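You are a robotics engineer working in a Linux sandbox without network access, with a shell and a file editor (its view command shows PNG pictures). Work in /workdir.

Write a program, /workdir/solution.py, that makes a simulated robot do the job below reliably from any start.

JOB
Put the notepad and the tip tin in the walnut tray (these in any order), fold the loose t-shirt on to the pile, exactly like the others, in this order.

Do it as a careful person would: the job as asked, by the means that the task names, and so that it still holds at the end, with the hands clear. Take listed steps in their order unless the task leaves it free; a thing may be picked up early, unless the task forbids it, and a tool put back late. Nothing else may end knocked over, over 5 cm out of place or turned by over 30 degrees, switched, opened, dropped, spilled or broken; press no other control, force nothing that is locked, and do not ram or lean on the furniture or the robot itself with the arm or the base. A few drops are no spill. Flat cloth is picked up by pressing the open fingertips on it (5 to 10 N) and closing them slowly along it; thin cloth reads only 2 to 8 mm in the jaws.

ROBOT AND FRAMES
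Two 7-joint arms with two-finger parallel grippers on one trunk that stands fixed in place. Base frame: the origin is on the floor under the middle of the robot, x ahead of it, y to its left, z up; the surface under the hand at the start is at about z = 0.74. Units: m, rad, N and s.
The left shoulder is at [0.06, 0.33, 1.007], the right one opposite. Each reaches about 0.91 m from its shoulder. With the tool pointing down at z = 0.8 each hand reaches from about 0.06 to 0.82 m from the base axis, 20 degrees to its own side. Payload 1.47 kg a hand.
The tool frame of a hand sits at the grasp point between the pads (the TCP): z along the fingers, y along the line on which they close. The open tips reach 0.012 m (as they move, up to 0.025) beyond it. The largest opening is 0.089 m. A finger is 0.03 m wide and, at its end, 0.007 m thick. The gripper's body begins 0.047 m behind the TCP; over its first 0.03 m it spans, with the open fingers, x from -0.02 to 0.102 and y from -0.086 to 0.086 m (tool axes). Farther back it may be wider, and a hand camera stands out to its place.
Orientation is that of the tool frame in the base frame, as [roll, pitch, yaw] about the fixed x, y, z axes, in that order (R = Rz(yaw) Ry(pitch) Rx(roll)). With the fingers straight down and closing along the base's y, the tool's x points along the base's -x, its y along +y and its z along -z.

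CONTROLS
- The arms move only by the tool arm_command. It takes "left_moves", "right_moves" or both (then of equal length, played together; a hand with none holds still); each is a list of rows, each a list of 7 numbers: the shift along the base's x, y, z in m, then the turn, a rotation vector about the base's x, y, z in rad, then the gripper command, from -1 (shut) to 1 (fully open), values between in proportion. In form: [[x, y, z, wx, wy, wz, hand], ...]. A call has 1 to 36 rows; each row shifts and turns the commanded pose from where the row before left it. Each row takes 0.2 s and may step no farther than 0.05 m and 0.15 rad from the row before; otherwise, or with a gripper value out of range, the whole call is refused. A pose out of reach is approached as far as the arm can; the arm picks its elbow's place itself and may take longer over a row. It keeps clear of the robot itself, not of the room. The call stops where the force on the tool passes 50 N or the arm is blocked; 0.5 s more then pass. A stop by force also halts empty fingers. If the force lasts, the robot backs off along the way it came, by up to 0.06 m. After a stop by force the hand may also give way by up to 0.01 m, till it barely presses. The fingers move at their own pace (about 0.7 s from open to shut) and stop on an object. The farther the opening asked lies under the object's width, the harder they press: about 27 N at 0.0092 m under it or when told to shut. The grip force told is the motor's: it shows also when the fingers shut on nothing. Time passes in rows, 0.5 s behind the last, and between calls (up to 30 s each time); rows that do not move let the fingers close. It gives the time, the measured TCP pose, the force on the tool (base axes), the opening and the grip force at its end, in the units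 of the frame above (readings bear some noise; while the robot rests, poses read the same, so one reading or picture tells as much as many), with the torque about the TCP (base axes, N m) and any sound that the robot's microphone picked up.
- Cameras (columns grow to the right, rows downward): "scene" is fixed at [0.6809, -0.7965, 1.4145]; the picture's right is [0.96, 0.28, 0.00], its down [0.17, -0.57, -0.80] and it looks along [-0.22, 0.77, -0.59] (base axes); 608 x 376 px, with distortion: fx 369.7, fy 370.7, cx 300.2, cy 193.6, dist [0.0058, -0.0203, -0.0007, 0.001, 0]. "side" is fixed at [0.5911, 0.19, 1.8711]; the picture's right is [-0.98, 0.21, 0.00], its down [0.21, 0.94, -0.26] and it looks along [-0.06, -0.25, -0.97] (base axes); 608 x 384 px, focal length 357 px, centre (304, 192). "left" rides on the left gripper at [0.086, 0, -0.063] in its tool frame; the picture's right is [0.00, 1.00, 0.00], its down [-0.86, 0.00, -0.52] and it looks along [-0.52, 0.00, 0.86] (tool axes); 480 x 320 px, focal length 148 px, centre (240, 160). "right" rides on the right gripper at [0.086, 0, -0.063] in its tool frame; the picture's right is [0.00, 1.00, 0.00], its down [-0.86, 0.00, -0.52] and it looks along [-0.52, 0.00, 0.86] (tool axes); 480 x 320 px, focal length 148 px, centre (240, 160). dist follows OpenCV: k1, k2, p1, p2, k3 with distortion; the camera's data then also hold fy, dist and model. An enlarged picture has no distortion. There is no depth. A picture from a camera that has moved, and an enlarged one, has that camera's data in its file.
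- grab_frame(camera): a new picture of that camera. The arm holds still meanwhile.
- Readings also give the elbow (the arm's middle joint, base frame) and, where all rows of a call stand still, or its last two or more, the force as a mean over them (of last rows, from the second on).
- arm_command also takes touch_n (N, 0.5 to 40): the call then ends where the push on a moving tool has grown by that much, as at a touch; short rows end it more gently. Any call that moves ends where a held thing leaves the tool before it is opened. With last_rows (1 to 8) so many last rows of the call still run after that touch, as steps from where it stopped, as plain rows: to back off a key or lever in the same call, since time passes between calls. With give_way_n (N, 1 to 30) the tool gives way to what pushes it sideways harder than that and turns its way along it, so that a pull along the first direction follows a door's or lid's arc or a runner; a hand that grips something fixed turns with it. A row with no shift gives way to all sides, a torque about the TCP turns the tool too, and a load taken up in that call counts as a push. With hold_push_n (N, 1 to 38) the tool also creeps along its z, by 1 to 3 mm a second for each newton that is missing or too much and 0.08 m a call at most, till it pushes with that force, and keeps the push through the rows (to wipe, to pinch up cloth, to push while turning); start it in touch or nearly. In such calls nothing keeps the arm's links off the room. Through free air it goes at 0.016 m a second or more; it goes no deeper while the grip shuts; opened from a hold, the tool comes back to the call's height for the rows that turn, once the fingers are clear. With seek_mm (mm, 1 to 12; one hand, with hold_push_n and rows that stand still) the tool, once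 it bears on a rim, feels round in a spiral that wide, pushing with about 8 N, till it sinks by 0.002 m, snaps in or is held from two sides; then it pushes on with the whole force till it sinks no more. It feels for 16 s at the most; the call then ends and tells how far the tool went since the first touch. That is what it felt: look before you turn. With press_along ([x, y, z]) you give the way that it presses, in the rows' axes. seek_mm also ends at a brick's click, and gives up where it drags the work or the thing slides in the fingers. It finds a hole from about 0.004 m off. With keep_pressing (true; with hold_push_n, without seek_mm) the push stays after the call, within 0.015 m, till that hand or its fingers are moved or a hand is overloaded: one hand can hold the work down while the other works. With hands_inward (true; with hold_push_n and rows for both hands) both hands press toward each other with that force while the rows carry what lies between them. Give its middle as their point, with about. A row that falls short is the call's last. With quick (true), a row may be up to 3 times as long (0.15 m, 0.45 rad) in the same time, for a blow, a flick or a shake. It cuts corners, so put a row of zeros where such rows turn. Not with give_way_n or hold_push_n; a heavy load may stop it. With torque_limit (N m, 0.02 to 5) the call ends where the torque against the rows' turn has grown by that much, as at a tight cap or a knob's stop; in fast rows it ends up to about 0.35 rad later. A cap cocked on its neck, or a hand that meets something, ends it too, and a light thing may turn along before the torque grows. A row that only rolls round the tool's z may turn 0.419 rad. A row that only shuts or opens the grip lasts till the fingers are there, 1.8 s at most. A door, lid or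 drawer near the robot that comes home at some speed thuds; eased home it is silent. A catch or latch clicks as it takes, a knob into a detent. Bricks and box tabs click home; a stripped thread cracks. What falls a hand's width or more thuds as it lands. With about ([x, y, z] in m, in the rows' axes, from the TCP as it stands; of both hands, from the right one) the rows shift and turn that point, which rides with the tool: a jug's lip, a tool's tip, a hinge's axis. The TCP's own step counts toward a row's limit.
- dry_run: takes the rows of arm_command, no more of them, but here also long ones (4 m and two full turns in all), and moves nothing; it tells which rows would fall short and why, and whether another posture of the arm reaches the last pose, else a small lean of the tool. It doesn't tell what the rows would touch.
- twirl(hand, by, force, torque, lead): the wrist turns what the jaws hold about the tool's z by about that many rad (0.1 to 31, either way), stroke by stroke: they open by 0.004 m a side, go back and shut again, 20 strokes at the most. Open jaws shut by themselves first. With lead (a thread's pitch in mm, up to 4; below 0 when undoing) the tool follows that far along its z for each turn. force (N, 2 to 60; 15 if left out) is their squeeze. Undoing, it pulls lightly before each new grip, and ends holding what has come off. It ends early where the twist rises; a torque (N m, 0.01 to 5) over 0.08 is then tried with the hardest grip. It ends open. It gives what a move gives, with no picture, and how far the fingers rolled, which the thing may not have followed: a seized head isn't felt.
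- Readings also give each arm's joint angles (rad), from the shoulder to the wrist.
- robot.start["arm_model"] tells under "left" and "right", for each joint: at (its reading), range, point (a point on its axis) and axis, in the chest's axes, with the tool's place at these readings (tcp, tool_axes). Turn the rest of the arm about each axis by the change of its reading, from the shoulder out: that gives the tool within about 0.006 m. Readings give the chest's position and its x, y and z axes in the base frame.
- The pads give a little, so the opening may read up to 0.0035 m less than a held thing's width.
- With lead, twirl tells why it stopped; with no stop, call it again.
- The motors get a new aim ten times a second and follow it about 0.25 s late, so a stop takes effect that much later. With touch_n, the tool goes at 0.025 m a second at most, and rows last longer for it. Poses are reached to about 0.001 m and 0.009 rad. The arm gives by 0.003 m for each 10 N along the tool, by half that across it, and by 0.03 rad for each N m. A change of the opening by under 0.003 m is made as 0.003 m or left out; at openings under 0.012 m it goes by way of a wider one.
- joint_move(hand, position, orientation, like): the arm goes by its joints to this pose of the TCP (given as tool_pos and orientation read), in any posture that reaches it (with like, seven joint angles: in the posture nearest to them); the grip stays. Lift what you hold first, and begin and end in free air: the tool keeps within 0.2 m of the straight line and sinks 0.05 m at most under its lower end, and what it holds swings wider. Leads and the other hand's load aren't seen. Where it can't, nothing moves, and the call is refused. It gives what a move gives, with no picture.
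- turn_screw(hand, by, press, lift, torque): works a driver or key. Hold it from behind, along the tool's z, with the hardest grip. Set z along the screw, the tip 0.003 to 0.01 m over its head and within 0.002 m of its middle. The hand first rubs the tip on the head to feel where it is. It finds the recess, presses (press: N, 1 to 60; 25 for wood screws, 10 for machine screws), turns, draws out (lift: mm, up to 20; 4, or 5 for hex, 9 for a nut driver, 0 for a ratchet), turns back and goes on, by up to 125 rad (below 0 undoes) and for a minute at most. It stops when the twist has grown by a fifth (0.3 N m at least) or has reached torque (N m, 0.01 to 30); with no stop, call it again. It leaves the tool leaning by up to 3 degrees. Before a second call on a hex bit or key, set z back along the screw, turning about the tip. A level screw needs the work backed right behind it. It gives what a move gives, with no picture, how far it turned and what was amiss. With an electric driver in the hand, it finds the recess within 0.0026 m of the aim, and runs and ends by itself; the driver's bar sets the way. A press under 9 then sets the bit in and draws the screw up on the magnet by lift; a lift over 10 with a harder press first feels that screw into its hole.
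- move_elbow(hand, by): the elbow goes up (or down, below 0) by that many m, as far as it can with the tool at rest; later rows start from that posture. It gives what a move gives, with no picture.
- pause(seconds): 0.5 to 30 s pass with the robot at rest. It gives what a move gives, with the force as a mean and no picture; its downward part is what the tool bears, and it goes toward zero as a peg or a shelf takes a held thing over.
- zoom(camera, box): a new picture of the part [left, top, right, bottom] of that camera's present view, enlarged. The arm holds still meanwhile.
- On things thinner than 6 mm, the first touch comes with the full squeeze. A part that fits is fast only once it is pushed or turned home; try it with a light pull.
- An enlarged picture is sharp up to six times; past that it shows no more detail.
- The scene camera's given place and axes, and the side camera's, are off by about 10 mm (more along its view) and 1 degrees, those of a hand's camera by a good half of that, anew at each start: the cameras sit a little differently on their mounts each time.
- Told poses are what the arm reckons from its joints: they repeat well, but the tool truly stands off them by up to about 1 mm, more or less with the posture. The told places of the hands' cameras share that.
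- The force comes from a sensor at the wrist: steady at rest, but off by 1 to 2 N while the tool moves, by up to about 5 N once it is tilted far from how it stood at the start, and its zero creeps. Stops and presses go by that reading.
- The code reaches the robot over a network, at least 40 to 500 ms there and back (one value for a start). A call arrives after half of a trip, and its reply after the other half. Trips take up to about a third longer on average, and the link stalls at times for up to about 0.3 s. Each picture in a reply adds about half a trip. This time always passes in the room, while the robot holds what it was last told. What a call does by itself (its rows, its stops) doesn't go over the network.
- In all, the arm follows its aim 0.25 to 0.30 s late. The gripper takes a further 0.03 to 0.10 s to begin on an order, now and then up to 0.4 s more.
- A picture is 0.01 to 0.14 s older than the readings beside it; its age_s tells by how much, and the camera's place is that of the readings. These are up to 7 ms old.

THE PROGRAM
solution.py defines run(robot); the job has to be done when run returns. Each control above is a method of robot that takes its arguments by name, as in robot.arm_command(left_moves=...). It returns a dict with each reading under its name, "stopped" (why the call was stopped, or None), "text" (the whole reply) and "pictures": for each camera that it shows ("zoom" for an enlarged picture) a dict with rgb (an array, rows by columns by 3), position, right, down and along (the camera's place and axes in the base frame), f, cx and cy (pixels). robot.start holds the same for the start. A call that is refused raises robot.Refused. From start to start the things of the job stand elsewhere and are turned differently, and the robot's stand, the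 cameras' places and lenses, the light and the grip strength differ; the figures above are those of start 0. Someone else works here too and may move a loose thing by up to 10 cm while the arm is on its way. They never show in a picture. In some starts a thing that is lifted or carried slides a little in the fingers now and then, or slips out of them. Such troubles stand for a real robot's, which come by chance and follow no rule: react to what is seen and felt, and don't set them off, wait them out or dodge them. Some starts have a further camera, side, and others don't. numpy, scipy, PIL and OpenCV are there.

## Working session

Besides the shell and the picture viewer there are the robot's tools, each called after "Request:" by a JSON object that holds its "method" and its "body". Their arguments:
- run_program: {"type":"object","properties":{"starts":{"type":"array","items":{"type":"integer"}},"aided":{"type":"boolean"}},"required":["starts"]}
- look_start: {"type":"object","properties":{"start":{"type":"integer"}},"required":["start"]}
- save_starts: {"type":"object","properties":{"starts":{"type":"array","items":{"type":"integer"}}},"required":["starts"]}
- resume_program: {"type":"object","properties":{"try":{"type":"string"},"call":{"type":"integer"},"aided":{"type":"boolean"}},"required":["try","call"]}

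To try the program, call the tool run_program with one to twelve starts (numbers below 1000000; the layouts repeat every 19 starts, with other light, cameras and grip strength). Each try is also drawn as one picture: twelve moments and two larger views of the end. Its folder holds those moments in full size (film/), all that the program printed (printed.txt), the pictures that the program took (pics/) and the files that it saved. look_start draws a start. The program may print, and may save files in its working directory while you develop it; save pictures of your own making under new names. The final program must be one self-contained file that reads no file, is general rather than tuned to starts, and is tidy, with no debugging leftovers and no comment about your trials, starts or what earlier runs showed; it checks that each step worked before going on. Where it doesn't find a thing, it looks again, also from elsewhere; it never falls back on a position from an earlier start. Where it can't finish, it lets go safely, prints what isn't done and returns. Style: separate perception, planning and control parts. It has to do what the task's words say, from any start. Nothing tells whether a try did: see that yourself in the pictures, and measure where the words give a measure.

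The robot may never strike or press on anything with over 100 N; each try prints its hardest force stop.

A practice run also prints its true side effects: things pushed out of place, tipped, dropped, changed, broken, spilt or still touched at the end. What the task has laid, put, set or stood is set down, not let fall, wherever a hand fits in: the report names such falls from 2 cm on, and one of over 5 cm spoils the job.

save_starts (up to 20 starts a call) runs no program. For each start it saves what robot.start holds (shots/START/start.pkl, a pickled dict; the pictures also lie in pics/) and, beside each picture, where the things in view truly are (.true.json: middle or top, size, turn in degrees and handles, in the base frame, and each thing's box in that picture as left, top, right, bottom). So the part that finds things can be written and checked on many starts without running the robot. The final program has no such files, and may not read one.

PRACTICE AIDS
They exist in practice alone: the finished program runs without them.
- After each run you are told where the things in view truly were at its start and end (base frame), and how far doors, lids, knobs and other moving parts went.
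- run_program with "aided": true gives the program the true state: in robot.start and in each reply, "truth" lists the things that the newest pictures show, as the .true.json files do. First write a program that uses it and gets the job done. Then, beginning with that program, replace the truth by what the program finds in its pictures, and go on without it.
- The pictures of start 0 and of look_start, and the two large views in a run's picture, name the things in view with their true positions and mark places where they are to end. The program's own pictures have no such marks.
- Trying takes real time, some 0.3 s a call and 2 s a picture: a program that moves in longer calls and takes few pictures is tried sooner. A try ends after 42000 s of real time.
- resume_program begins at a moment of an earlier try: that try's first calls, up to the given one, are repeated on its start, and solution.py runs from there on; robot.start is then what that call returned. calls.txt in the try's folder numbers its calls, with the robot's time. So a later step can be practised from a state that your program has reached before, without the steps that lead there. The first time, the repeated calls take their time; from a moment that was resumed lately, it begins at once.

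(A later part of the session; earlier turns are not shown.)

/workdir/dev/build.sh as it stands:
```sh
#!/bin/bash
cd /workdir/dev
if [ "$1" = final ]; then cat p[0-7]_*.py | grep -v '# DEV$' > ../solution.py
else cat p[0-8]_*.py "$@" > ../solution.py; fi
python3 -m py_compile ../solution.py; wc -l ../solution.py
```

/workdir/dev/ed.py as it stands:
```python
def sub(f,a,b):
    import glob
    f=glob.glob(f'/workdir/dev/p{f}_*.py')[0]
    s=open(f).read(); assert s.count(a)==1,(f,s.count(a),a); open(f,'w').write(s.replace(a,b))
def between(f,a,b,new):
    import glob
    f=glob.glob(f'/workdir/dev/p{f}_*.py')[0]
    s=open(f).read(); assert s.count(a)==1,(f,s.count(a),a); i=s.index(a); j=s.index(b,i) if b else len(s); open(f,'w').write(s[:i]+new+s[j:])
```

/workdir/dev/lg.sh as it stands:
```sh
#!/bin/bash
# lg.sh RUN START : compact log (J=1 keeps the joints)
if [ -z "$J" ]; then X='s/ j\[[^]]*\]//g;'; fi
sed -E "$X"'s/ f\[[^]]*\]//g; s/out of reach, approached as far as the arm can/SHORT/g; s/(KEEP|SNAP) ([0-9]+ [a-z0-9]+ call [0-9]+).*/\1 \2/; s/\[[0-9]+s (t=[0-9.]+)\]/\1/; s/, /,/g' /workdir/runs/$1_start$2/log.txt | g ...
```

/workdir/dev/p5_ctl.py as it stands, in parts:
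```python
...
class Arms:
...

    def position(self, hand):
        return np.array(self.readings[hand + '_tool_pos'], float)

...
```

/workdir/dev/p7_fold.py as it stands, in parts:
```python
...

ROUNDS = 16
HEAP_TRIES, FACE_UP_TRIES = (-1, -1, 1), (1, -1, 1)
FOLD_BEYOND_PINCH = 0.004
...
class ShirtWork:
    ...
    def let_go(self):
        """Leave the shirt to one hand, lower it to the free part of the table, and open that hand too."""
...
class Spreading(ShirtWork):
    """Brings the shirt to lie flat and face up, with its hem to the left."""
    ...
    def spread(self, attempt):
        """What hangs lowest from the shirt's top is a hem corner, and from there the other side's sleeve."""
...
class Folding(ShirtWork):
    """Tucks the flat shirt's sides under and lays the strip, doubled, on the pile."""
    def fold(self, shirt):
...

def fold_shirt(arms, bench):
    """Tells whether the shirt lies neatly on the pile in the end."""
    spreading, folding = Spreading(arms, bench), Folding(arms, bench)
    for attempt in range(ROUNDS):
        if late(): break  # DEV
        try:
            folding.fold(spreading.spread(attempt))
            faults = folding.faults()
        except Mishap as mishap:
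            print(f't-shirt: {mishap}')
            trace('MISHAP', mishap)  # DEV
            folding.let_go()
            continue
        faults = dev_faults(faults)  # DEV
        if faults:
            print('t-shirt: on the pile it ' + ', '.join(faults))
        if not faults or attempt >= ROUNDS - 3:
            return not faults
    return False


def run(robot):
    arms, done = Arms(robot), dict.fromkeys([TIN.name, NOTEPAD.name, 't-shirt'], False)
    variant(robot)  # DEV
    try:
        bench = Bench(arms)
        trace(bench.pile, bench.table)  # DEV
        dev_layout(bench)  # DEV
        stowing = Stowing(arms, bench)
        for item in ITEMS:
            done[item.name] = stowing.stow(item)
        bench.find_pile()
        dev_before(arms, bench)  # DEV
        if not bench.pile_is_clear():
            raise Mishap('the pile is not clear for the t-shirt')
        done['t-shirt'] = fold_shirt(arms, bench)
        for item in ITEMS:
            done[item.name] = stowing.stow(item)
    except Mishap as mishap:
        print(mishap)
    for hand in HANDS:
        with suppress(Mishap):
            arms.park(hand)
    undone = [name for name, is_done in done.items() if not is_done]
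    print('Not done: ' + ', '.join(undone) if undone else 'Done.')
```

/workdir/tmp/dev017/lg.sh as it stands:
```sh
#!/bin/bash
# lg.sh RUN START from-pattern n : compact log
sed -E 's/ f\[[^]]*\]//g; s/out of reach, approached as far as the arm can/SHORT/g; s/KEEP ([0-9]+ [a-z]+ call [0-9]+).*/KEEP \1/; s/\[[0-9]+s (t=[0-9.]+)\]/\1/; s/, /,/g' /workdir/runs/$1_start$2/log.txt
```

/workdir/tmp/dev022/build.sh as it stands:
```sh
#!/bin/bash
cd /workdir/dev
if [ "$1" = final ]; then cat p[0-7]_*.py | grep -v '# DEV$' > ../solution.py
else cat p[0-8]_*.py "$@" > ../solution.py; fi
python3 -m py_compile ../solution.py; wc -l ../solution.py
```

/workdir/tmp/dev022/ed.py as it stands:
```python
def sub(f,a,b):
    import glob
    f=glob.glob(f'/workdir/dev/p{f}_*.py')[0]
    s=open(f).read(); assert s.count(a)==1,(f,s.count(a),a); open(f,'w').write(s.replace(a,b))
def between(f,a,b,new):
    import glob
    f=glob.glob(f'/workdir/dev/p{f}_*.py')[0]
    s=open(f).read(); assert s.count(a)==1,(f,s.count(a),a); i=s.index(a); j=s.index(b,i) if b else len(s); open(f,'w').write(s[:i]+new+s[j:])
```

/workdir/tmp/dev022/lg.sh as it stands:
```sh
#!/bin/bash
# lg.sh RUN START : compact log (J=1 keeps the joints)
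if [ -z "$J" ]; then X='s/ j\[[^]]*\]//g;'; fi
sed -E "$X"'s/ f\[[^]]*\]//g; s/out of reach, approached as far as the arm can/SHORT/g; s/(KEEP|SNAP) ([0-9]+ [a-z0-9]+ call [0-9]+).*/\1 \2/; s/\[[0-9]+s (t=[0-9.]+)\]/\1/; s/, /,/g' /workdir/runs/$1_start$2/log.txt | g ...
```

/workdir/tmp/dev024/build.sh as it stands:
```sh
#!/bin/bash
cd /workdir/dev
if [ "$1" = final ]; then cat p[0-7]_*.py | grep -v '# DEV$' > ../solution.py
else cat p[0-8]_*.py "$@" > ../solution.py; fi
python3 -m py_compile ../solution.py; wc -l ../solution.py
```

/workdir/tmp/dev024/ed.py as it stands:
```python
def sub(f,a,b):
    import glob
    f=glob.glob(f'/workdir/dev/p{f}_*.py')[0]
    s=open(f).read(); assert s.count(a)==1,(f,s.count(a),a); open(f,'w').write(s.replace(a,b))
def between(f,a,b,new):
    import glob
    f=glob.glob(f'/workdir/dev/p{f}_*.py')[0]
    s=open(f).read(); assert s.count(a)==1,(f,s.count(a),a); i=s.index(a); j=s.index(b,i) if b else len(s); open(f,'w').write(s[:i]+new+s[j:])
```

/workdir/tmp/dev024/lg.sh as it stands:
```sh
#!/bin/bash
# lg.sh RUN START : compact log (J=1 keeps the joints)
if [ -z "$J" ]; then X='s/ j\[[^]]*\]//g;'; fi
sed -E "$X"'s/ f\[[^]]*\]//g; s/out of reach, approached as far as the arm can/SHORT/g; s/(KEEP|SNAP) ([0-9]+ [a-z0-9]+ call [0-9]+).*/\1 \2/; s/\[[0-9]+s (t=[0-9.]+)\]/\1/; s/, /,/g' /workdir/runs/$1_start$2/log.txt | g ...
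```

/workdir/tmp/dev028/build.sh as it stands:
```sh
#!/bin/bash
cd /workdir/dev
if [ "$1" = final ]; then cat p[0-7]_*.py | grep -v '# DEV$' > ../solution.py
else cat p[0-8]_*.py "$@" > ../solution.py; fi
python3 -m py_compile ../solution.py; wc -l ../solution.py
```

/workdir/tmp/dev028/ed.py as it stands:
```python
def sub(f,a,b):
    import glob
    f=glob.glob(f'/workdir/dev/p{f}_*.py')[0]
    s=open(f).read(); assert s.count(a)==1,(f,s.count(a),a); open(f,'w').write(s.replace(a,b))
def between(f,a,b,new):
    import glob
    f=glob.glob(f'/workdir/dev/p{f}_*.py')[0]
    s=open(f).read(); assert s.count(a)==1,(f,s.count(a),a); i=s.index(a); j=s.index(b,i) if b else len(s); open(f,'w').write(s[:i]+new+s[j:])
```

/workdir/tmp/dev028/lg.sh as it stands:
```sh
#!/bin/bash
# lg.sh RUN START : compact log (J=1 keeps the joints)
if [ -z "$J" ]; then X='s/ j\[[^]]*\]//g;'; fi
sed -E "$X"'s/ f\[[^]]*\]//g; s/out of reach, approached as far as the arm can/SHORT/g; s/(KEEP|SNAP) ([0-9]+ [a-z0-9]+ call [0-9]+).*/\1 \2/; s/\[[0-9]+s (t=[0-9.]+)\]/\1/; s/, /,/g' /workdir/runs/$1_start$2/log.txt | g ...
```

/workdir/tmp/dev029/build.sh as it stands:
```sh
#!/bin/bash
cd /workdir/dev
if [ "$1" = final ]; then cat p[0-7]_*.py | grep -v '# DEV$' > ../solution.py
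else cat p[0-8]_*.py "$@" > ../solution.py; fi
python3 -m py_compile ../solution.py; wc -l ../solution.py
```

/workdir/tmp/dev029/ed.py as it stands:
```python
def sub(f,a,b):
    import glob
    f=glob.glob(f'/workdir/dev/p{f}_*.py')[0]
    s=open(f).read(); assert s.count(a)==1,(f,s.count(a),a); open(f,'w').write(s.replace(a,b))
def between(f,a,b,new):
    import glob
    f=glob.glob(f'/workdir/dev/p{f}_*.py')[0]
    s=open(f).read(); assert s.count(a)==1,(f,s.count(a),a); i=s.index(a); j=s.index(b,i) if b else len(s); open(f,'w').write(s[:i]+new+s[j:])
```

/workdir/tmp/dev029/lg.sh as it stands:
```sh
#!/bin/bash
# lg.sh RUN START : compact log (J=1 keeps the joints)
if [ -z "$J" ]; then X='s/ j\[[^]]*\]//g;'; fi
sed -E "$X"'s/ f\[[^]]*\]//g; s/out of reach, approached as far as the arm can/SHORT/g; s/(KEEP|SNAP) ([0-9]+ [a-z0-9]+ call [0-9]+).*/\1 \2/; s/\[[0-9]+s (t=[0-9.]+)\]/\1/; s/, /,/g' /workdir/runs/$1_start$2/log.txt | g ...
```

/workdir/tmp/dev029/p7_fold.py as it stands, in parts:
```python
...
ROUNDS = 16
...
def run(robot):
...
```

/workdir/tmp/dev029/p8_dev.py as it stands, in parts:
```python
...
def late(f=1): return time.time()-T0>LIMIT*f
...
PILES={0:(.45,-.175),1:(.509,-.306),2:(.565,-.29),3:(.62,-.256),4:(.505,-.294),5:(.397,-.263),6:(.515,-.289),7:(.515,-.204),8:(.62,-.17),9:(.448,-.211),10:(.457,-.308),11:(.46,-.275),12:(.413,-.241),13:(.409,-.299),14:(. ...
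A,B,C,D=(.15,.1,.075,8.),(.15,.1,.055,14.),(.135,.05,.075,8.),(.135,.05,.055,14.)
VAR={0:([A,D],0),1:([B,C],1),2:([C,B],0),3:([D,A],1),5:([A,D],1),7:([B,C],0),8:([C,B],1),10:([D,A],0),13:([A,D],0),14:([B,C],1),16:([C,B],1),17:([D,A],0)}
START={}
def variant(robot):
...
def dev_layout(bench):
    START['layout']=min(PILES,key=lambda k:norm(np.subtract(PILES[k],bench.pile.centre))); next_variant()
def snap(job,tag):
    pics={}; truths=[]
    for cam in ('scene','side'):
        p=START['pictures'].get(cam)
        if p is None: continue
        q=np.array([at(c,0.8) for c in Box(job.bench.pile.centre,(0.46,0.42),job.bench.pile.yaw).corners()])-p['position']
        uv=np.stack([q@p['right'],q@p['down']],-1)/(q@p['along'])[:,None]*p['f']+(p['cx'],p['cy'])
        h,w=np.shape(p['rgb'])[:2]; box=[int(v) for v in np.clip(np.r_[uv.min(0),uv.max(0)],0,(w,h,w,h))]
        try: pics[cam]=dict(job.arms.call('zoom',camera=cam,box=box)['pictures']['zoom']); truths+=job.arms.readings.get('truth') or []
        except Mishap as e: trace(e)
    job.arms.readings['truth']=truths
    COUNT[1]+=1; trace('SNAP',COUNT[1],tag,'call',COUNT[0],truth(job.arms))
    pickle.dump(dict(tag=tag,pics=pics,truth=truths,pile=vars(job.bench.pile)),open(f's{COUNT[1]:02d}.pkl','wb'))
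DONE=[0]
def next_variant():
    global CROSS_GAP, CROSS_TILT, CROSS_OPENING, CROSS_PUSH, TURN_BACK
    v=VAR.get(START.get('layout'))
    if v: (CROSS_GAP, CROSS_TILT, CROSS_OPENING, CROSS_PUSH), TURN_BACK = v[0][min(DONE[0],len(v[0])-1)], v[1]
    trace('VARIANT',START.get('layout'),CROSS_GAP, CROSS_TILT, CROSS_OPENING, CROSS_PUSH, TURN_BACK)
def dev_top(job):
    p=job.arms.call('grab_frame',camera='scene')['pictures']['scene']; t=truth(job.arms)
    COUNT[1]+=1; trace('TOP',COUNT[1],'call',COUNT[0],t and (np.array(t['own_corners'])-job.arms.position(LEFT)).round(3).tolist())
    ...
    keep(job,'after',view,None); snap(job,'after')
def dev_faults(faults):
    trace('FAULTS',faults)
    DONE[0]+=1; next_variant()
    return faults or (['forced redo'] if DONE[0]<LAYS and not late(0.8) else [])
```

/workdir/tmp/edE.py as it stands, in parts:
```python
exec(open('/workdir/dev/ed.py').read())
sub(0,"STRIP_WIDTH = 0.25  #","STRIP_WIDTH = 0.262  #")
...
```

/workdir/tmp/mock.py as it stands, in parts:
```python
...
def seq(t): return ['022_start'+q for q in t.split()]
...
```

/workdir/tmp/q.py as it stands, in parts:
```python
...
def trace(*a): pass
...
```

```bash
cd /workdir; dev/lg.sh 029 93 | sed -n '60,400p' | cut -c1-200 | grep -v "dry ok" | head -120
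```

```text
77 t=99.6  | [0.361,0.329,1.299] w0.0888 | [0.71,0.051,0.868] w0.0672
78 t=101.5  | [0.361,0.329,1.299] w0.0888 | [0.55,0.028,1.175] w0.0888
80 t=103.0  | [0.361,0.329,1.299] w0.0888 | [0.48,0.041,1.179] w0.0888
    notepad Box(centre=([0.702,0.05 ]),size=(0.08,0.056),yaw=0.0) 0.74 Box(centre=([0.71,0.01]),size=(0.128,0.196),yaw=0.0)
82 t=104.1  | [0.363,0.329,1.298] w0.0888 | [0.366,0.032,1.174] w0.0888
    KEEP 1 before call 84
85 t=105.5  | [0.361,0.329,1.299] w0.0888 | [0.354,0.04,1.16] w0.0888
87 t=106.8  | [0.362,0.329,1.348] w0.0888 | [0.355,0.04,1.21] w0.0888
88 t=109.1  | [0.482,0.562,1.258] w0.0888 | [0.354,0.04,1.21] w0.0888
89 t=111.2  | [0.482,0.562,1.258] w0.0888 | [0.48,-0.36,1.15] w0.0888
    KEEP 2 see call 90
91 t=113.4  | [0.452,0.652,1.138] w0.0888 | [0.48,-0.36,1.15] w0.0888
94 t=115.4  | [0.434,0.718,0.821] w0.0451 | [0.479,-0.36,1.15] w0.0888
95 t=119.0  | [0.434,0.715,0.766] w0.0451 | [0.48,-0.36,1.15] w0.0888
96 t=126.4  | [0.434,0.717,0.767] w0.0081 | [0.479,-0.36,1.15] w0.0888
97 t=127.8  | [0.434,0.715,0.782] w0.0045 | [0.48,-0.36,1.15] w0.0888
    tip [0.395 0.907] Stance(xy=([0.434,0.716]),yaw=0.8986,lean=0.0) inward -2.2429
    TRY -1 1.5707
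98 t=132.3  | [0.449,0.109,1.571] w0.0039 | [0.48,-0.36,1.15] w0.0888
    TOP 3 call 99 [[-0.037,-0.108,-0.438],[0.007,-0.03,0.001],[-0.076,-0.023,-0.513],[0.04,-0.075,-0.76]]
100 t=134.7  | [0.45,0.11,1.57] w0.0039 | [0.48,-0.36,1.15] w0.0888
    TOP 4 call 101 [[-0.016,-0.062,-0.448],[0.006,-0.031,0.002],[-0.062,-0.006,-0.514],[0.058,-0.002,-0.762]]
102 t=139.0  | [0.45,0.77,1.132] w0.0036 | [0.48,-0.361,1.15] w0.0888
103 t=140.7  | [0.45,0.77,1.13] w0.0036 | [0.422,0.132,1.11] w0.0888
    KEEP 5 line call 104
106 t=142.8  | [0.449,0.77,1.13] w0.0036 | [0.529,0.25,0.823] w0.0549
107 t=145.7  | [0.45,0.77,1.13] w0.0036 | [0.527,0.249,0.765] w0.0549
108 t=149.3  | [0.45,0.77,1.13] w0.0036 | [0.53,0.251,0.767] w0.0039
109 t=150.4  | [0.45,0.77,1.13] w0.0036 | [0.528,0.249,0.779] w0.0039
110 t=153.9  | [0.28,0.632,1.25] w0.0036 | [0.281,-0.03,1.25] w0.0039
111 t=156.9 touch | [0.281,0.679,1.249] w0.0036 | [0.281,-0.077,1.251] w0.0039
    diagonal 0.7412 -0.06 0.57 0.7999
113 t=161.0  | [0.798,0.644,0.83] w0.0036 | [0.57,-0.06,0.832] w0.0039
114 t=163.2  | [0.799,0.644,0.833] w0.0036 | [0.57,-0.061,0.933] w0.0605
115 t=164.9  | [0.799,0.644,0.833] w0.0036 | [0.403,0.131,1.158] w0.0888
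    KEEP 6 diag call 116
    on diagonal 1.0 0.1241 0.3588 0.0566 0.0219 0.1588
    shoulder Stance(xy=([0.39 ,0.379]),yaw=0.4531,lean=0.4183)
    dry right hand would fall short: row 2,3,4,5 (row 2: the arm would meet the other arm; short by 0.068 m and 0.087 rad; another posture of the arm reaches the last pose)
    dry right hand would fall short: row 2,3,4,5 (row 2: the arm would meet the other arm; short by 0.068 m and 0.122 rad; another posture of the arm reaches the last pose)
    dry right hand would fall short: row 3,4,5 (row 3: the arm would meet the other arm; short by 0.021 m and 0.052 rad; another posture of the arm reaches the last pose)
121 t=168.4  | [0.799,0.645,0.833] w0.0036 | [0.388,0.381,0.824] w0.0403
122 t=171.9  | [0.799,0.645,0.833] w0.0036 | [0.391,0.378,0.77] w0.0403
123 t=176.4  | [0.799,0.645,0.833] w0.0036 | [0.399,0.388,0.769] w0.0031
124 t=177.5  | [0.799,0.645,0.833] w0.0036 | [0.397,0.387,0.781] w0.0031
125 t=180.5  | [0.498,0.734,1.352] w0.0036 | [0.5,0.293,1.3] w0.0028
126 t=184.1 touch | [0.501,0.773,1.355] w0.0036 | [0.5,0.254,1.295] w0.0028
    side 0.5097
    dry right hand would fall short: row 4,7,8,9,10,11 (row 4: the arm is stretched; short by 0.064 m and 0.244 rad; another posture of the arm reaches the last pose)
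    dry right hand would fall short: row 4,7,8,9,10,11 (row 4: the arm is stretched; short by 0.039 m and 0.14 rad; another posture of the arm reaches the last pose)
130 t=190.6  | [0.183,0.804,0.783] w0.0036 | [0.232,0.292,0.782] w0.0028
131 t=193.1  | [0.183,0.804,0.882] w0.0395 | [0.222,0.263,0.872] w0.0400
132 t=195.2  | [0.183,0.804,0.932] w0.0888 | [0.223,0.264,0.923] w0.0888
133 t=198.3  | [0.483,0.563,1.258] w0.0888 | [0.223,0.264,0.923] w0.0888
134 t=201.4  | [0.482,0.564,1.257] w0.0888 | [0.48,-0.359,1.15] w0.0888
    KEEP 7 see call 135
    shirt [0.436 0.215] [[-0.989 -0.145] [-0.14   0.946]] logo 1.0388 flat False collar 0.55 far shoulder 1.00 far side 0.90 hem 1.00
    MISHAP it does not lie flat
136 t=203.4  | [0.482,0.564,1.307] w0.0888 | [0.48,-0.36,1.2] w0.0888
137 t=204.8  | [0.482,0.563,1.257] w0.0888 | [0.48,-0.36,1.2] w0.0888
138 t=205.8  | [0.483,0.563,1.257] w0.0888 | [0.481,-0.36,1.15] w0.0888
    KEEP 8 see call 139
    take up -1 [0.42  0.225] [-0.049  0.999] 1.0341
141 t=208.9  | [0.606,0.312,0.82] w0.0395 | [0.48,-0.36,1.15] w0.0888
142 t=212.4  | [0.606,0.309,0.769] w0.0395 | [0.48,-0.36,1.15] w0.0888
143 t=220.1  | [0.608,0.309,0.766] w0.0067 | [0.48,-0.36,1.15] w0.0888
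144 t=221.6  | [0.605,0.309,0.782] w0.0036 | [0.48,-0.36,1.149] w0.0888
145 t=226.8  | [0.45,0.111,1.571] w0.0031 | [0.48,-0.36,1.15] w0.0888
    TOP 9 call 146 [[0.05,-0.002,-0.577],[0.029,-0.055,-0.73],[0.021,0.02,-0.524],[0.026,-0.027,-0.154]]
147 t=229.3  | [0.45,0.111,1.571] w0.0031 | [0.48,-0.36,1.15] w0.0888
    TOP 10 call 148 [[0.038,-0.031,-0.579],[0.004,-0.094,-0.728],[0.005,-0.01,-0.525],[0.021,-0.032,-0.154]]
149 t=233.7  | [0.449,0.771,1.13] w0.0031 | [0.48,-0.36,1.15] w0.0888
150 t=236.5  | [0.45,0.769,0.823] w0.0031 | [0.48,-0.36,1.15] w0.0888
151 t=238.8  | [0.45,0.768,0.922] w0.0599 | [0.48,-0.36,1.15] w0.0888
152 t=240.4  | [0.451,0.769,0.971] w0.0888 | [0.48,-0.36,1.201] w0.0888
153 t=242.7  | [0.482,0.563,1.257] w0.0888 | [0.48,-0.36,1.201] w0.0888
154 t=243.8  | [0.483,0.564,1.257] w0.0888 | [0.48,-0.36,1.15] w0.0888
    KEEP 11 see call 155
156 t=245.2  | [0.452,0.384,1.137] w0.0888 | [0.48,-0.359,1.15] w0.0888
159 t=247.2  | [0.503,0.229,0.821] w0.0451 | [0.48,-0.36,1.15] w0.0888
160 t=250.7  | [0.501,0.234,0.768] w0.0451 | [0.48,-0.36,1.15] w0.0888
161 t=253.6  | [0.503,0.233,0.766] w0.0039 | [0.48,-0.36,1.15] w0.0888
162 t=254.5  | [0.501,0.234,0.781] w0.0039 | [0.48,-0.36,1.15] w0.0888
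    tip [0.506 0.213] Stance(xy=([0.502,0.232]),yaw=-1.1319,lean=0.0) inward 2.0095
    TRY 1 1.5707
163 t=258.9  | [0.451,0.11,1.57] w0.0039 | [0.48,-0.36,1.15] w0.0888
    TOP 12 call 164 [[0.01,0.038,-0.42],[0.02,0.01,-0.015],[0.088,-0.061,-0.537],[0.044,-0.146,-0.762]]
165 t=261.3  | [0.45,0.11,1.571] w0.0039 | [0.48,-0.36,1.15] w0.0888
    TOP 13 call 166 [[0.033,0.063,-0.418],[0.021,0.01,-0.016],[0.086,-0.039,-0.54],[0.018,-0.094,-0.771]]
167 t=266.4  | [0.451,0.77,1.13] w0.0036 | [0.48,-0.36,1.15] w0.0888
168 t=268.0  | [0.451,0.769,1.13] w0.0036 | [0.422,0.131,1.109] w0.0888
    KEEP 14 line call 169
171 t=271.2  | [0.451,0.769,1.13] w0.0036 | [0.352,0.214,0.819] w0.0549
172 t=274.7  | [0.451,0.769,1.13] w0.0036 | [0.352,0.214,0.766] w0.0552
173 t=278.4  | [0.451,0.769,1.13] w0.0036 | [0.355,0.216,0.768] w0.0045
174 t=279.4  | [0.451,0.769,1.13] w0.0036 | [0.352,0.214,0.782] w0.0045
175 t=282.6  | [0.28,0.652,1.249] w0.0036 | [0.281,-0.029,1.25] w0.0045
176 t=285.5 touch | [0.28,0.696,1.249] w0.0036 | [0.28,-0.074,1.251] w0.0045
    diagonal 0.7546 -0.06 0.57 0.7999
178 t=289.3  | [0.8,0.66,0.837] w0.0036 | [0.57,-0.059,0.834] w0.0045
179 t=291.6  | [0.799,0.658,0.832] w0.0036 | [0.57,-0.06,0.932] w0.0596
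180 t=293.4  | [0.8,0.658,0.833] w0.0036 | [0.402,0.132,1.159] w0.0888
    KEEP 15 diag call 181
    on diagonal 1.0 0.1189 0.3317 0.2732 -0.0623 0.1515
    shoulder Stance(xy=([0.415,0.341]),yaw=0.6738,lean=0.2121)
183 t=295.5  | [0.799,0.659,0.833] w0.0036 | [0.417,0.343,0.827] w0.0403
184 t=298.4  | [0.8,0.658,0.832] w0.0036 | [0.416,0.34,0.769] w0.0403
185 t=301.4  | [0.799,0.658,0.833] w0.0036 | [0.418,0.341,0.769] w0.0036
186 t=303.1  | [0.8,0.658,0.832] w0.0036 | [0.415,0.34,0.782] w0.0036
187 t=306.1  | [0.5,0.755,1.35] w0.0036 | [0.5,0.294,1.3] w0.0036
188 t=309.5 touch | [0.5,0.81,1.355] w0.0036 | [0.5,0.24,1.294] w0.0036
    side 0.5605
    dry right hand would fall short: row 4,7,8,9,10,11 (row 4: the arm is stretched; short by 0.064 m and 0.244 rad; another posture of the arm reaches the last pose)
    dry right hand would fall short: row 4,7,8,9,10,11 (row 4: the arm is stretched; short by 0.04 m and 0.157 rad; another posture of the arm reaches the last pose)
192 t=316.1  | [0.184,0.854,0.783] w0.0031 | [0.232,0.293,0.783] w0.0031
193 t=319.1  | [0.183,0.854,0.883] w0.0392 | [0.222,0.264,0.873] w0.0403
194 t=321.0  | [0.184,0.853,0.933] w0.0888 | [0.222,0.264,0.923] w0.0888
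195 t=324.0  | [0.482,0.564,1.258] w0.0888 | [0.222,0.264,0.923] w0.0888
196 t=326.6  | [0.482,0.564,1.257] w0.0888 | [0.479,-0.36,1.15] w0.0888
    KEEP 16 see call 197
```

```bash
cd /workdir; cat > tmp/edE2.py <<'E'
exec(open('/workdir/dev/ed.py').read())
sub(7,"ROUNDS = 16\n","ROUNDS, PATIENCE = 30, 1400.0  # the shirt is not begun anew more often, or after so many seconds\n")
between(7,"def fold_shirt","def run(",'''def fold_shirt(arms, bench):
    """Tells whether the shirt lies neatly on the pile in the end; it is done again while a doubt and time are left."""
    spreading, folding = Spreading(arms, bench), Folding(arms, bench)
    for attempt in range(ROUNDS):
        if late(): break  # DEV
        if arms.time() > PATIENCE:
            break
        try:
            folding.fold(spreading.spread(attempt))
            shares = folding.faults()
        except Mishap as mishap:
            print(f't-shirt: {mishap}')
            trace('MISHAP', mishap)  # DEV
            folding.let_go()
            continue
        shares = dev_faults(shares)  # DEV
        faults = [fault for fault, share in shares.items() if share > (1 if arms.time() < PATIENCE - 300 else 1.15)]
        if not faults:
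            return True
        print('t-shirt: on the pile it ' + ', '.join(faults))
    return False


''')
sub(5,"    def position(self, hand):","""    def time(self):
        return self.readings['t']

    def position(self, hand):""")
between(8,"A,B,C,D=","START={}","")
sub(8,"; next_variant()\ndef snap","\ndef snap")
between(8,"def next_variant","def dev_top","")
between(8,"def dev_faults","","""def dev_faults(shares):
    trace('FAULTS',{k:round(float(v),2) for k,v in shares.items()})
    DONE[0]+=1
    return dict(shares,**({'forced redo':2} if DONE[0]<LAYS and not late(0.8) else {}))
""")
E
python3 tmp/edE2.py; grep -n "t=None" runs/029_start76/log.txt | head -3; cat tmp/mock.py | head -60
```

```text
60:79 [122s t=None]  every row is in reach | [0.451, 0.46, 1.137] w0.0888 f[-0.2, -0.4, 0.0] j[0.3, -0.5, -0.5, 2.0, -0.2, 1.3, -0.1] | [0.48, -0.36, 1.15] w0.0888 f[0.1, 0.7, 0.4] j[0.4, -0.3, -0.4, 1.8, -0.1, 1.5, 0.0]
75:91 [890s t=None]  every row is in reach | [0.45, 0.683, 1.131] w0.0037 f[0.3, -0.7, -1.3] j[0.1, 0.4, -1.1, 1.3, 0.3, 1.7, -2.5] | [0.422, 0.085, 1.109] w0.0888 f[0.6, 0.1, 0.3] j[0.7, 0.1, 0.2, 1.5, -0.2, 1.4, 1.0]
84:98 [1378s t=None]  every row is in reach | [0.332, 0.664, 1.249] w0.0037 f[0.1, -3.0, -0.9] j[0.4, -0.1, -1.3, 1.2, -0.1, 1.9, -2.4] | [0.33, -0.083, 1.25] w0.0041 f[0.0, 2.8, -0.6] j[0.4, -0.3, 0.2, 1.5, 0.1, 1.8, -0.9]
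import sys, os
os.chdir('/workdir/tmp/mk')
exec(open('/workdir/solution.py').read())
R='/workdir/runs/'
class Mock:
    class Refused(Exception): pass
    def __init__(s, d):
        s.p={h:np.array([0.36,SHOULDER[h][1],1.3]) for h in HANDS}; s.R={h:tool_axes(0,0.5) for h in HANDS}; s.w={h:0.089 for h in HANDS}; s.t=0; s.d=d
        s.start=s.reply(); s.state=0
    def reply(s,**k):
        r=dict(stopped=None,text='',t=round(s.t,1))
        for h in HANDS: r.update({h+'_joint angles':[0]*7,h+'_tool_pos':s.p[h].tolist(),h+'_orientation':Rotation.from_matrix(s.R[h]).as_euler('xyz').tolist(),h+'_width':max(s.w[h],0.007),h+'_ft_force':[0,0,0]})
        r.update(k); return r
    def joint_move(s,hand,position,orientation,like): s.p[hand]=np.array(position); s.R[hand]=Rotation.from_euler('xyz',orientation).as_matrix(); return s.reply()
    def arm_command(s,left_moves=None,right_moves=None,quick=False,touch_n=None,hold_push_n=None,**k):
        rows={h:m for h,m in ((LEFT,left_moves),(RIGHT,right_moves)) if m}; n=len(next(iter(rows.values()))); assert all(len(m)==n for m in rows.values()) and n<=36
        was=dict(s.w); worst={h:1 for h in rows}; stop=None
        for i in range(n):
            for h,m in rows.items():
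                r=np.array(m[i]); assert norm(r[:3])<=0.05*(3 if quick else 1) and norm(r[3:6])<=0.15*(3 if quick else 1)
                s.p[h]=s.p[h]+r[:3]; s.R[h]=Rotation.from_rotvec(r[3:6]).as_matrix()@s.R[h]; s.w[h]=(r[6]+1)/2*0.089
                worst[h]=min(worst[h],slack(h,s.p[h],s.R[h]))
            s.t+=0.2
            if touch_n and len(rows)==2 and (i>=n*0.45): stop='as was asked'; break
        s.t+=0.9
        for h in rows:
            if worst[h]<0.002: print('  short',COUNT[0]+1,h,round(worst[h],3),s.p[h].round(2))
        if any(was[h]==0 and s.w[h]>0 for h in rows) or (s.state==0 and s.p[LEFT][2]>1.5): s.state+=1
        return s.reply(stopped=stop)
    def dry_run(s,**k): return dict(text='',stopped=None)
    def grab_frame(s,camera): return s.reply(pictures={camera:{}})
    def pause(s,seconds): return s.reply()
    def zoom(s,camera,box):
        if camera in('scene','side'): return s.reply(pictures={'zoom':{}})
        k=pickle.load(open(R+SEQ.pop(0).replace(':','/')+'.pkl','rb')); s.arms.mounts=k['mounts']
        return s.reply(pictures={'zoom':k['picture']})

def seq(t): return ['022_start'+q for q in t.split()]
k=pickle.load(open(R+'022_start35/k01_before.pkl','rb'))
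SEQ=seq('35:k02_see 35:k02_see 35:k03_line 35:k04_diag 35:k05_see 35:k06_see 35:k07_see 35:k01_before 35:k18_after 35:k11_see 35:k12_see 35:k12_see 35:k13_line 35:k14_diag 35:k15_see 35:k16_see 35:k17_see 35:k01_before 35:k18_after'); LAYS=1; STRIP_WIDTH=0.265; ROUNDS=4
START.update(pickle.load(open('/workdir/shots/16/start.pkl','rb')))
m=Mock(0); a=m.arms=Arms(m); a.mounts=k['mounts']; b=Bench.__new__(Bench); b.arms=a; b.pile_top=0.78; b.pile=Box(**k['pile']); b.table=Table(**k['table']); b.tray=Box(b.pile.point(0.3),TRAY_SIZE,0); b.pile_covered=False
print(fold_shirt(a,b), m.t, SEQ)
SEQ=seq('35:k01_before'); print(b.pile_is_clear())
sys.exit()
s=Spreading(a,b)
for q in ('35:k05_see','35:k07_see','35:k04_diag'):
    SEQ=seq(q+' '+q); print(s.take_up(1),SEQ); s.let_go()
F=Folding(a,b); SEQ=seq('35:k07_see 35:k07_see'); sh=find_collar(F.see()); st=Strip.of(sh)
cs=cross_stances; cross_stances=lambda s,x=(0,0): x[1]<-0.01 and cs(s,x); print(F.within_reach(sh,st).axis, st.axis)
```

```bash
cd /workdir; dev/build.sh; python3 - <<'E'
import re
s=open('/workdir/tmp/mock.py').read()
s=s.replace("def seq(t): return ['022_start'+q","def seq(t): return ['029_start'+q").replace("022_start35/k01_before","029_start78/k01_before")
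s=re.sub(r"SEQ=seq\('35:k02_see.*\n","SEQ=seq('78:k02_see 78:k02_see 78:k05_line 78:k06_diag 78:k07_see 78:k08_see 78:k09_see 78:k01_before 78:k11_after'); LAYS=1; ROUNDS=1\n",s).replace("SEQ=seq('35:k01_before')","SEQ=seq('78:k01_before')")
open('/workdir/tmp/mock.py','w').write(s)
E
python3 tmp/mock.py; grep "tuck\|cross\|FAULTS\|strip" tmp/mk/log.txt; grep "tuck\|cross" runs/029_start78/log.txt | head -3; rm -rf tmp/dev030; cp -r dev tmp/dev030
```

```text
1689 ../solution.py
  short 81 left -0.006 [ 0.78 -0.21  1.14]
True 120.20000000000081 []
True
    tuck 0.134 0.133 {'left': Stance(xy=([0.392, 0.518]), yaw=1.6387, lean=0.0), 'right': Stance(xy=([ 0.428, -0.05 ]), yaw=1.6387, lean=0.0)}
    tuck -0.14 -0.1315 {'left': Stance(xy=([0.63, 0.54]), yaw=1.6338, lean=0.0), 'right': Stance(xy=([ 0.675, -0.059]), yaw=1.6338, lean=0.0)}
    strip Box(centre=([0.514, 0.56 ]), size=(0.68, 0.286), yaw=1.6684) 0.6794 [[0.146 0.133 0.127 0.123 0.121 0.121 0.122 0.128] [0.131 0.133 0.129 0.125 0.121 0.12  0.122 0.128]]
    cross {'left': Stance(xy=([0.62 , 0.253]), yaw=0.0976, lean=-0.3), 'right': Stance(xy=([0.47 , 0.241]), yaw=0.0976, lean=0.25)}
    FAULTS {'reaches over the pile': 0.36, 'sticks out at a side': 0.6, 'is too wide': 0.25, 'hides its print': 0.35, 'is off the middle': 0.31, 'is askew': 0.5, 'has its collar off the middle': 0.64, 'has its collar crumpled': 0.08, 'is pleated': 0.66}
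    tuck 0.127 0.128 {'left': Stance(xy=([0.397, 0.52 ]), yaw=1.6387, lean=0.0), 'right': Stance(xy=([ 0.438, -0.055]), yaw=1.6387, lean=0.0)}
    tuck -0.1295 -0.124 {'left': Stance(xy=([0.622, 0.538]), yaw=1.6338, lean=0.0), 'right': Stance(xy=([ 0.668, -0.062]), yaw=1.6338, lean=0.0)}
    cross {'left': Stance(xy=([0.612, 0.253]), yaw=0.0976, lean=-0.3), 'right': Stance(xy=([0.478, 0.24 ]), yaw=0.0976, lean=0.25)}
```

Request:
{"method": "run_program", "body": {"starts": [97,98,99,101,104,106,107,109,110,112,113,128], "aided": true}}

```text
start 97: the program ran to its end; ended at 419 s after 239 calls; force stops 0; side effects: none; picture: runs/030_start97/film.png
truly, at the start (base frame, m): notepad middle [0.508, -0.243, 0.787], turned -79.0 degrees; walnut tray top [0.86, -0.34, 0.744], turned -90.0 degrees; tip tin middle [0.614, -0.328, 0.797], turned -93.0 degrees; staff t-shirt middle [0.54, 0.253, 0.784], its own corners (two of the hem, then the upper outer ends) [[0.543, 0.183, 0.741], [0.566, 0.392, 0.748], [0.607, 0.298, 0.741], [0.592, 0.262, 0.741]], the middle of its top edge [0.621, 0.313, 0.741], 14% lying open; folded red t-shirt middle [0.565, -0.29, 0.769], turned -92.0 degrees; folded red t-shirt middle [0.571, -0.301, 0.749], turned -94.0 degrees
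truly, at the end (base frame, m): notepad middle [0.861, -0.299, 0.752], turned -90.0 degrees; walnut tray top [0.86, -0.34, 0.744], turned -90.0 degrees; tip tin middle [0.86, -0.389, 0.762], turned -94.0 degrees; staff t-shirt middle [0.558, 0.233, 0.748], its own corners (two of the hem, then the upper outer ends) [[0.594, 0.557, 0.742], [0.416, 0.56, 0.754], [0.48, 0.035, 0.742], [0.878, 0.183, 0.742]], the middle of its top edge [0.586, -0.04, 0.742], 69% lying open
t-shirt: on the pile it reaches over the pile, is too wide
t-shirt: it does not lie flat
Not done: t-shirt

start 98: the program ran to its end; ended at 530 s after 298 calls; force stops 0; side effects: none; picture: runs/030_start98/film.png
truly, at the start (base frame, m): notepad middle [0.548, -0.219, 0.787], turned -71.0 degrees; walnut tray top [0.91, -0.29, 0.744], turned -90.0 degrees; tip tin middle [0.665, -0.288, 0.797], turned -85.0 degrees; staff t-shirt middle [0.605, 0.286, 0.784], its own corners (two of the hem, then the upper outer ends) [[0.617, 0.217, 0.741], [0.614, 0.427, 0.748], [0.666, 0.339, 0.741], [0.656, 0.301, 0.741]], the middle of its top edge [0.678, 0.355, 0.741], 14% lying open; folded red t-shirt middle [0.612, -0.257, 0.769], turned -84.0 degrees; folded red t-shirt middle [0.616, -0.258, 0.749], turned -86.0 degrees
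truly, at the end (base frame, m): notepad middle [0.91, -0.247, 0.752], turned -90.0 degrees; walnut tray top [0.912, -0.289, 0.744], turned -91.0 degrees; tip tin middle [0.908, -0.336, 0.762], turned -88.0 degrees; staff t-shirt middle [0.569, 0.24, 0.744], its own corners (two of the hem, then the upper outer ends) [[0.702, 0.378, 0.777], [0.331, 0.485, 0.67], [0.474, 0.093, 0.741], [0.926, 0.116, 0.749]], the middle of its top edge [0.585, -0.035, 0.742], 66% lying open
tip tin: a move ended early (stopped in row 4 (right hand): the held thing left the tool; the commanded pose is now the measured one)
notepad: it does not get down to the tray's floor
notepad: a finger came down on something
notepad: a finger came down on something
t-shirt: on the pile it has its collar crumpled
t-shirt: it does not lie flat
Not done: t-shirt

start 99: the program ran to its end; ended at 455 s after 253 calls; force stops 0; side effects: none; picture: runs/030_start99/film.png
truly, at the start (base frame, m): notepad middle [0.443, -0.252, 0.787], turned -73.0 degrees; walnut tray top [0.81, -0.29, 0.744], turned -90.0 degrees; tip tin middle [0.557, -0.327, 0.797], turned -87.0 degrees; staff t-shirt middle [0.512, 0.356, 0.784], its own corners (two of the hem, then the upper outer ends) [[0.523, 0.288, 0.741], [0.521, 0.497, 0.748], [0.573, 0.409, 0.741], [0.563, 0.371, 0.741]], the middle of its top edge [0.585, 0.425, 0.741], 14% lying open; folded red t-shirt middle [0.505, -0.294, 0.769], turned -86.0 degrees; folded red t-shirt middle [0.51, -0.298, 0.749], turned -89.0 degrees
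truly, at the end (base frame, m): notepad middle [0.809, -0.251, 0.752], turned -90.0 degrees; walnut tray top [0.81, -0.29, 0.744], turned -90.0 degrees; tip tin middle [0.813, -0.34, 0.762], turned -87.0 degrees; staff t-shirt middle [0.504, 0.137, 0.751], its own corners (two of the hem, then the upper outer ends) [[0.29, 0.483, 0.751], [0.449, 0.084, 0.744], [0.768, -0.02, 0.743], [0.361, -0.038, 0.751]], the middle of its top edge [0.668, -0.037, 0.742], 41% lying open
t-shirt: on the pile it forced redo
t-shirt: it does not lie flat
Not done: t-shirt

start 101: the program ran to its end; ended at 329 s after 174 calls; force stops 0; side effects: none; picture: runs/030_start101/film.png
truly, at the start (base frame, m): notepad middle [0.454, -0.247, 0.787], turned -74.0 degrees; walnut tray top [0.81, -0.39, 0.744], turned -90.0 degrees; tip tin middle [0.567, -0.323, 0.797], turned -88.0 degrees; staff t-shirt middle [0.59, 0.159, 0.784], its own corners (two of the hem, then the upper outer ends) [[0.595, 0.089, 0.741], [0.613, 0.298, 0.748], [0.657, 0.205, 0.741], [0.642, 0.168, 0.741]], the middle of its top edge [0.67, 0.22, 0.741], 14% lying open; folded red t-shirt middle [0.515, -0.289, 0.769], turned -87.0 degrees; folded red t-shirt middle [0.52, -0.294, 0.749], turned -89.0 degrees
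truly, at the end (base frame, m): notepad middle [0.811, -0.349, 0.752], turned -90.0 degrees; walnut tray top [0.81, -0.39, 0.744], turned -90.0 degrees; tip tin middle [0.811, -0.439, 0.762], turned -88.0 degrees; staff t-shirt middle [0.504, -0.292, 0.792], its own corners (two of the hem, then the upper outer ends) [[0.654, -0.222, 0.787], [0.659, -0.368, 0.793], [0.571, -0.274, 0.787], [0.604, -0.306, 0.791]], the middle of its top edge [0.677, -0.281, 0.781], 29% lying open
Done.

start 104: the program ran to its end; ended at 389 s after 193 calls; force stops 0; side effects: none; picture: runs/030_start104/film.png
truly, at the start (base frame, m): notepad middle [0.387, -0.168, 0.787], turned -75.0 degrees; walnut tray top [0.76, -0.24, 0.744], turned -90.0 degrees; tip tin middle [0.499, -0.246, 0.797], turned -89.0 degrees; staff t-shirt middle [0.471, 0.375, 0.784], its own corners (two of the hem, then the upper outer ends) [[0.462, 0.306, 0.741], [0.52, 0.507, 0.748], [0.545, 0.408, 0.741], [0.524, 0.375, 0.741]], the middle of its top edge [0.561, 0.42, 0.741], 14% lying open; folded red t-shirt middle [0.448, -0.211, 0.769], turned -88.0 degrees; folded red t-shirt middle [0.453, -0.217, 0.749], turned -90.0 degrees
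truly, at the end (base frame, m): notepad middle [0.766, -0.201, 0.752], turned -90.0 degrees; walnut tray top [0.76, -0.24, 0.744], turned -90.0 degrees; tip tin middle [0.764, -0.291, 0.762], turned -89.0 degrees; staff t-shirt middle [0.43, -0.219, 0.793], its own corners (two of the hem, then the upper outer ends) [[0.55, -0.173, 0.799], [0.588, -0.286, 0.785], [0.51, -0.262, 0.784], [0.526, -0.244, 0.796]], the middle of its top edge [0.614, -0.206, 0.781], 29% lying open
Done.

start 106: the program ran to its end; ended at 466 s after 246 calls; force stops 0; side effects: none; picture: runs/030_start106/film.png
truly, at the start (base frame, m): notepad middle [0.396, -0.236, 0.787], turned -71.0 degrees; walnut tray top [0.76, -0.34, 0.744], turned -90.0 degrees; tip tin middle [0.513, -0.306, 0.797], turned -85.0 degrees; staff t-shirt middle [0.5, 0.273, 0.784], its own corners (two of the hem, then the upper outer ends) [[0.494, 0.204, 0.741], [0.545, 0.407, 0.748], [0.573, 0.309, 0.741], [0.553, 0.275, 0.741]], the middle of its top edge [0.588, 0.322, 0.741], 14% lying open; folded red t-shirt middle [0.46, -0.275, 0.769], turned -84.0 degrees; folded red t-shirt middle [0.464, -0.276, 0.749], turned -86.0 degrees
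truly, at the end (base frame, m): notepad middle [0.762, -0.299, 0.752], turned -91.0 degrees; walnut tray top [0.76, -0.34, 0.744], turned -90.0 degrees; tip tin middle [0.764, -0.39, 0.762], turned -84.0 degrees; staff t-shirt middle [0.476, 0.242, 0.747], its own corners (two of the hem, then the upper outer ends) [[0.574, 0.585, 0.756], [0.348, 0.521, 0.759], [0.522, 0.087, 0.741], [0.785, 0.139, 0.75]], the middle of its top edge [0.47, -0.062, 0.742], 70% lying open
t-shirt: on the pile it reaches over the pile
t-shirt: the first tuck spoilt it
Not done: t-shirt

start 107: the program ran to its end; ended at 293 s after 175 calls; force stops 0; side effects: none; picture: runs/030_start107/film.png
truly, at the start (base frame, m): notepad middle [0.352, -0.198, 0.787], turned -74.0 degrees; walnut tray top [0.71, -0.29, 0.744], turned -90.0 degrees; tip tin middle [0.464, -0.275, 0.797], turned -88.0 degrees; staff t-shirt middle [0.399, 0.314, 0.784], its own corners (two of the hem, then the upper outer ends) [[0.404, 0.245, 0.741], [0.419, 0.454, 0.748], [0.464, 0.362, 0.741], [0.45, 0.325, 0.741]], the middle of its top edge [0.477, 0.377, 0.741], 14% lying open; folded red t-shirt middle [0.413, -0.241, 0.769], turned -87.0 degrees; folded red t-shirt middle [0.418, -0.246, 0.749], turned -90.0 degrees
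truly, at the end (base frame, m): notepad middle [0.711, -0.249, 0.752], turned -90.0 degrees; walnut tray top [0.71, -0.29, 0.744], turned -90.0 degrees; tip tin middle [0.714, -0.339, 0.762], turned -89.0 degrees; staff t-shirt middle [0.392, -0.243, 0.791], its own corners (two of the hem, then the upper outer ends) [[0.532, -0.163, 0.787], [0.548, -0.326, 0.781], [0.461, -0.245, 0.784], [0.475, -0.288, 0.789]], the middle of its top edge [0.572, -0.215, 0.781], 28% lying open
Done.

start 109: the program ran to its end; ended at 695 s after 310 calls; force stops 0; side effects: none; picture: runs/030_start109/film.png
truly, at the start (base frame, m): notepad middle [0.449, 0.057, 0.787], turned -76.0 degrees; walnut tray top [0.81, 0.01, 0.744], turned -90.0 degrees; tip tin middle [0.56, -0.023, 0.797], turned -90.0 degrees; staff t-shirt middle [0.511, 0.594, 0.784], its own corners (two of the hem, then the upper outer ends) [[0.525, 0.526, 0.741], [0.513, 0.736, 0.748], [0.569, 0.65, 0.741], [0.561, 0.612, 0.741]], the middle of its top edge [0.58, 0.667, 0.741], 14% lying open; folded red t-shirt middle [0.509, 0.013, 0.769], turned -89.0 degrees; folded red t-shirt middle [0.516, 0.006, 0.749], turned -91.0 degrees; walnut tray middle [0.81, 0.01, 0.751], turned -90.0 degrees
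truly, at the end (base frame, m): notepad middle [0.815, 0.05, 0.752], turned -90.0 degrees; walnut tray top [0.81, 0.01, 0.744], turned -90.0 degrees; tip tin middle [0.812, -0.041, 0.762], turned -90.0 degrees; staff t-shirt middle [0.496, 0.015, 0.793], its own corners (two of the hem, then the upper outer ends) [[0.616, 0.066, 0.79], [0.65, -0.057, 0.781], [0.559, 0.039, 0.789], [0.604, 0.018, 0.794]], the middle of its top edge [0.677, 0.005, 0.781], 28% lying open
t-shirt: on the pile it is too wide
Done.

start 110: the program ran to its end; ended at 312 s after 174 calls; force stops 0; side effects: none; picture: runs/030_start110/film.png
truly, at the start (base frame, m): notepad middle [0.356, -0.15, 0.787], turned -79.0 degrees; walnut tray top [0.71, -0.29, 0.744], turned -90.0 degrees; tip tin middle [0.463, -0.235, 0.797], turned -93.0 degrees; staff t-shirt middle [0.473, 0.314, 0.784], its own corners (two of the hem, then the upper outer ends) [[0.509, 0.255, 0.741], [0.427, 0.448, 0.748], [0.509, 0.387, 0.741], [0.514, 0.347, 0.741]], the middle of its top edge [0.514, 0.406, 0.741], 14% lying open; folded red t-shirt middle [0.414, -0.197, 0.769], turned -91.0 degrees; folded red t-shirt middle [0.42, -0.208, 0.749], turned -94.0 degrees
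truly, at the end (base frame, m): notepad middle [0.711, -0.25, 0.752], turned -90.0 degrees; walnut tray top [0.71, -0.29, 0.744], turned -90.0 degrees; tip tin middle [0.714, -0.339, 0.762], turned -93.0 degrees; staff t-shirt middle [0.399, -0.2, 0.793], its own corners (two of the hem, then the upper outer ends) [[0.55, -0.139, 0.785], [0.54, -0.256, 0.792], [0.485, -0.225, 0.8], [0.5, -0.216, 0.802]], the middle of its top edge [0.579, -0.203, 0.781], 29% lying open
Done.

start 112: the program ran to its end; ended at 347 s after 189 calls; force stops 0; side effects: none; picture: runs/030_start112/film.png
truly, at the start (base frame, m): notepad middle [0.359, 0.081, 0.787], turned -75.0 degrees; walnut tray top [0.71, 0.01, 0.744], turned -90.0 degrees; tip tin middle [0.471, 0.003, 0.797], turned -89.0 degrees; staff t-shirt middle [0.401, 0.6, 0.784], its own corners (two of the hem, then the upper outer ends) [[0.394, 0.531, 0.741], [0.448, 0.734, 0.748], [0.475, 0.635, 0.741], [0.454, 0.601, 0.741]], the middle of its top edge [0.49, 0.648, 0.741], 14% lying open; folded red t-shirt middle [0.42, 0.038, 0.769], turned -87.0 degrees; folded red t-shirt middle [0.425, 0.032, 0.749], turned -90.0 degrees; walnut tray middle [0.71, 0.01, 0.751], turned -90.0 degrees
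truly, at the end (base frame, m): notepad middle [0.71, 0.051, 0.752], turned -90.0 degrees; walnut tray top [0.71, 0.01, 0.744], turned -90.0 degrees; tip tin middle [0.714, -0.039, 0.762], turned -89.0 degrees; staff t-shirt middle [0.406, 0.034, 0.792], its own corners (two of the hem, then the upper outer ends) [[0.546, 0.09, 0.784], [0.554, -0.023, 0.791], [0.485, -0.013, 0.787], [0.497, -0.006, 0.8]], the middle of its top edge [0.584, 0.054, 0.781], 28% lying open
Done.

start 113: the program ran to its end; ended at 299 s after 174 calls; force stops 0; side effects: none; picture: runs/030_start113/film.png
truly, at the start (base frame, m): notepad middle [0.447, -0.186, 0.787], turned -80.0 degrees; walnut tray top [0.81, -0.29, 0.744], turned -90.0 degrees; tip tin middle [0.552, -0.273, 0.797], turned -94.0 degrees; staff t-shirt middle [0.556, 0.291, 0.784], its own corners (two of the hem, then the upper outer ends) [[0.579, 0.225, 0.741], [0.54, 0.431, 0.748], [0.607, 0.354, 0.741], [0.603, 0.314, 0.741]], the middle of its top edge [0.615, 0.372, 0.741], 14% lying open
truly, at the end (base frame, m): notepad middle [0.81, -0.249, 0.752], turned -90.0 degrees; walnut tray top [0.81, -0.29, 0.744], turned -90.0 degrees; tip tin middle [0.815, -0.339, 0.762], turned -94.0 degrees; staff t-shirt middle [0.491, -0.23, 0.792], its own corners (two of the hem, then the upper outer ends) [[0.627, -0.17, 0.793], [0.651, -0.329, 0.788], [0.565, -0.244, 0.784], [0.599, -0.239, 0.787]], the middle of its top edge [0.67, -0.246, 0.781], 28% lying open
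Done.

start 128: the program ran to its end; ended at 427 s after 228 calls; force stops 0; side effects: none; picture: runs/030_start128/film.png
truly, at the start (base frame, m): notepad middle [0.449, 0.057, 0.787], turned -76.0 degrees; walnut tray top [0.81, 0.01, 0.744], turned -90.0 degrees; tip tin middle [0.56, -0.023, 0.797], turned -90.0 degrees; staff t-shirt middle [0.511, 0.594, 0.784], its own corners (two of the hem, then the upper outer ends) [[0.525, 0.526, 0.741], [0.513, 0.736, 0.748], [0.569, 0.65, 0.741], [0.561, 0.612, 0.741]], the middle of its top edge [0.58, 0.667, 0.741], 14% lying open; folded red t-shirt middle [0.509, 0.013, 0.769], turned -89.0 degrees; folded red t-shirt middle [0.516, 0.006, 0.749], turned -91.0 degrees
truly, at the end (base frame, m): notepad middle [0.812, 0.05, 0.752], turned -90.0 degrees; walnut tray top [0.81, 0.01, 0.744], turned -90.0 degrees; tip tin middle [0.809, -0.04, 0.762], turned -90.0 degrees; staff t-shirt middle [0.5, 0.014, 0.793], its own corners (two of the hem, then the upper outer ends) [[0.642, 0.097, 0.784], [0.657, -0.038, 0.782], [0.576, 0.052, 0.784], [0.61, -0.007, 0.795]], the middle of its top edge [0.685, 0.002, 0.781], 28% lying open
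Done.
```

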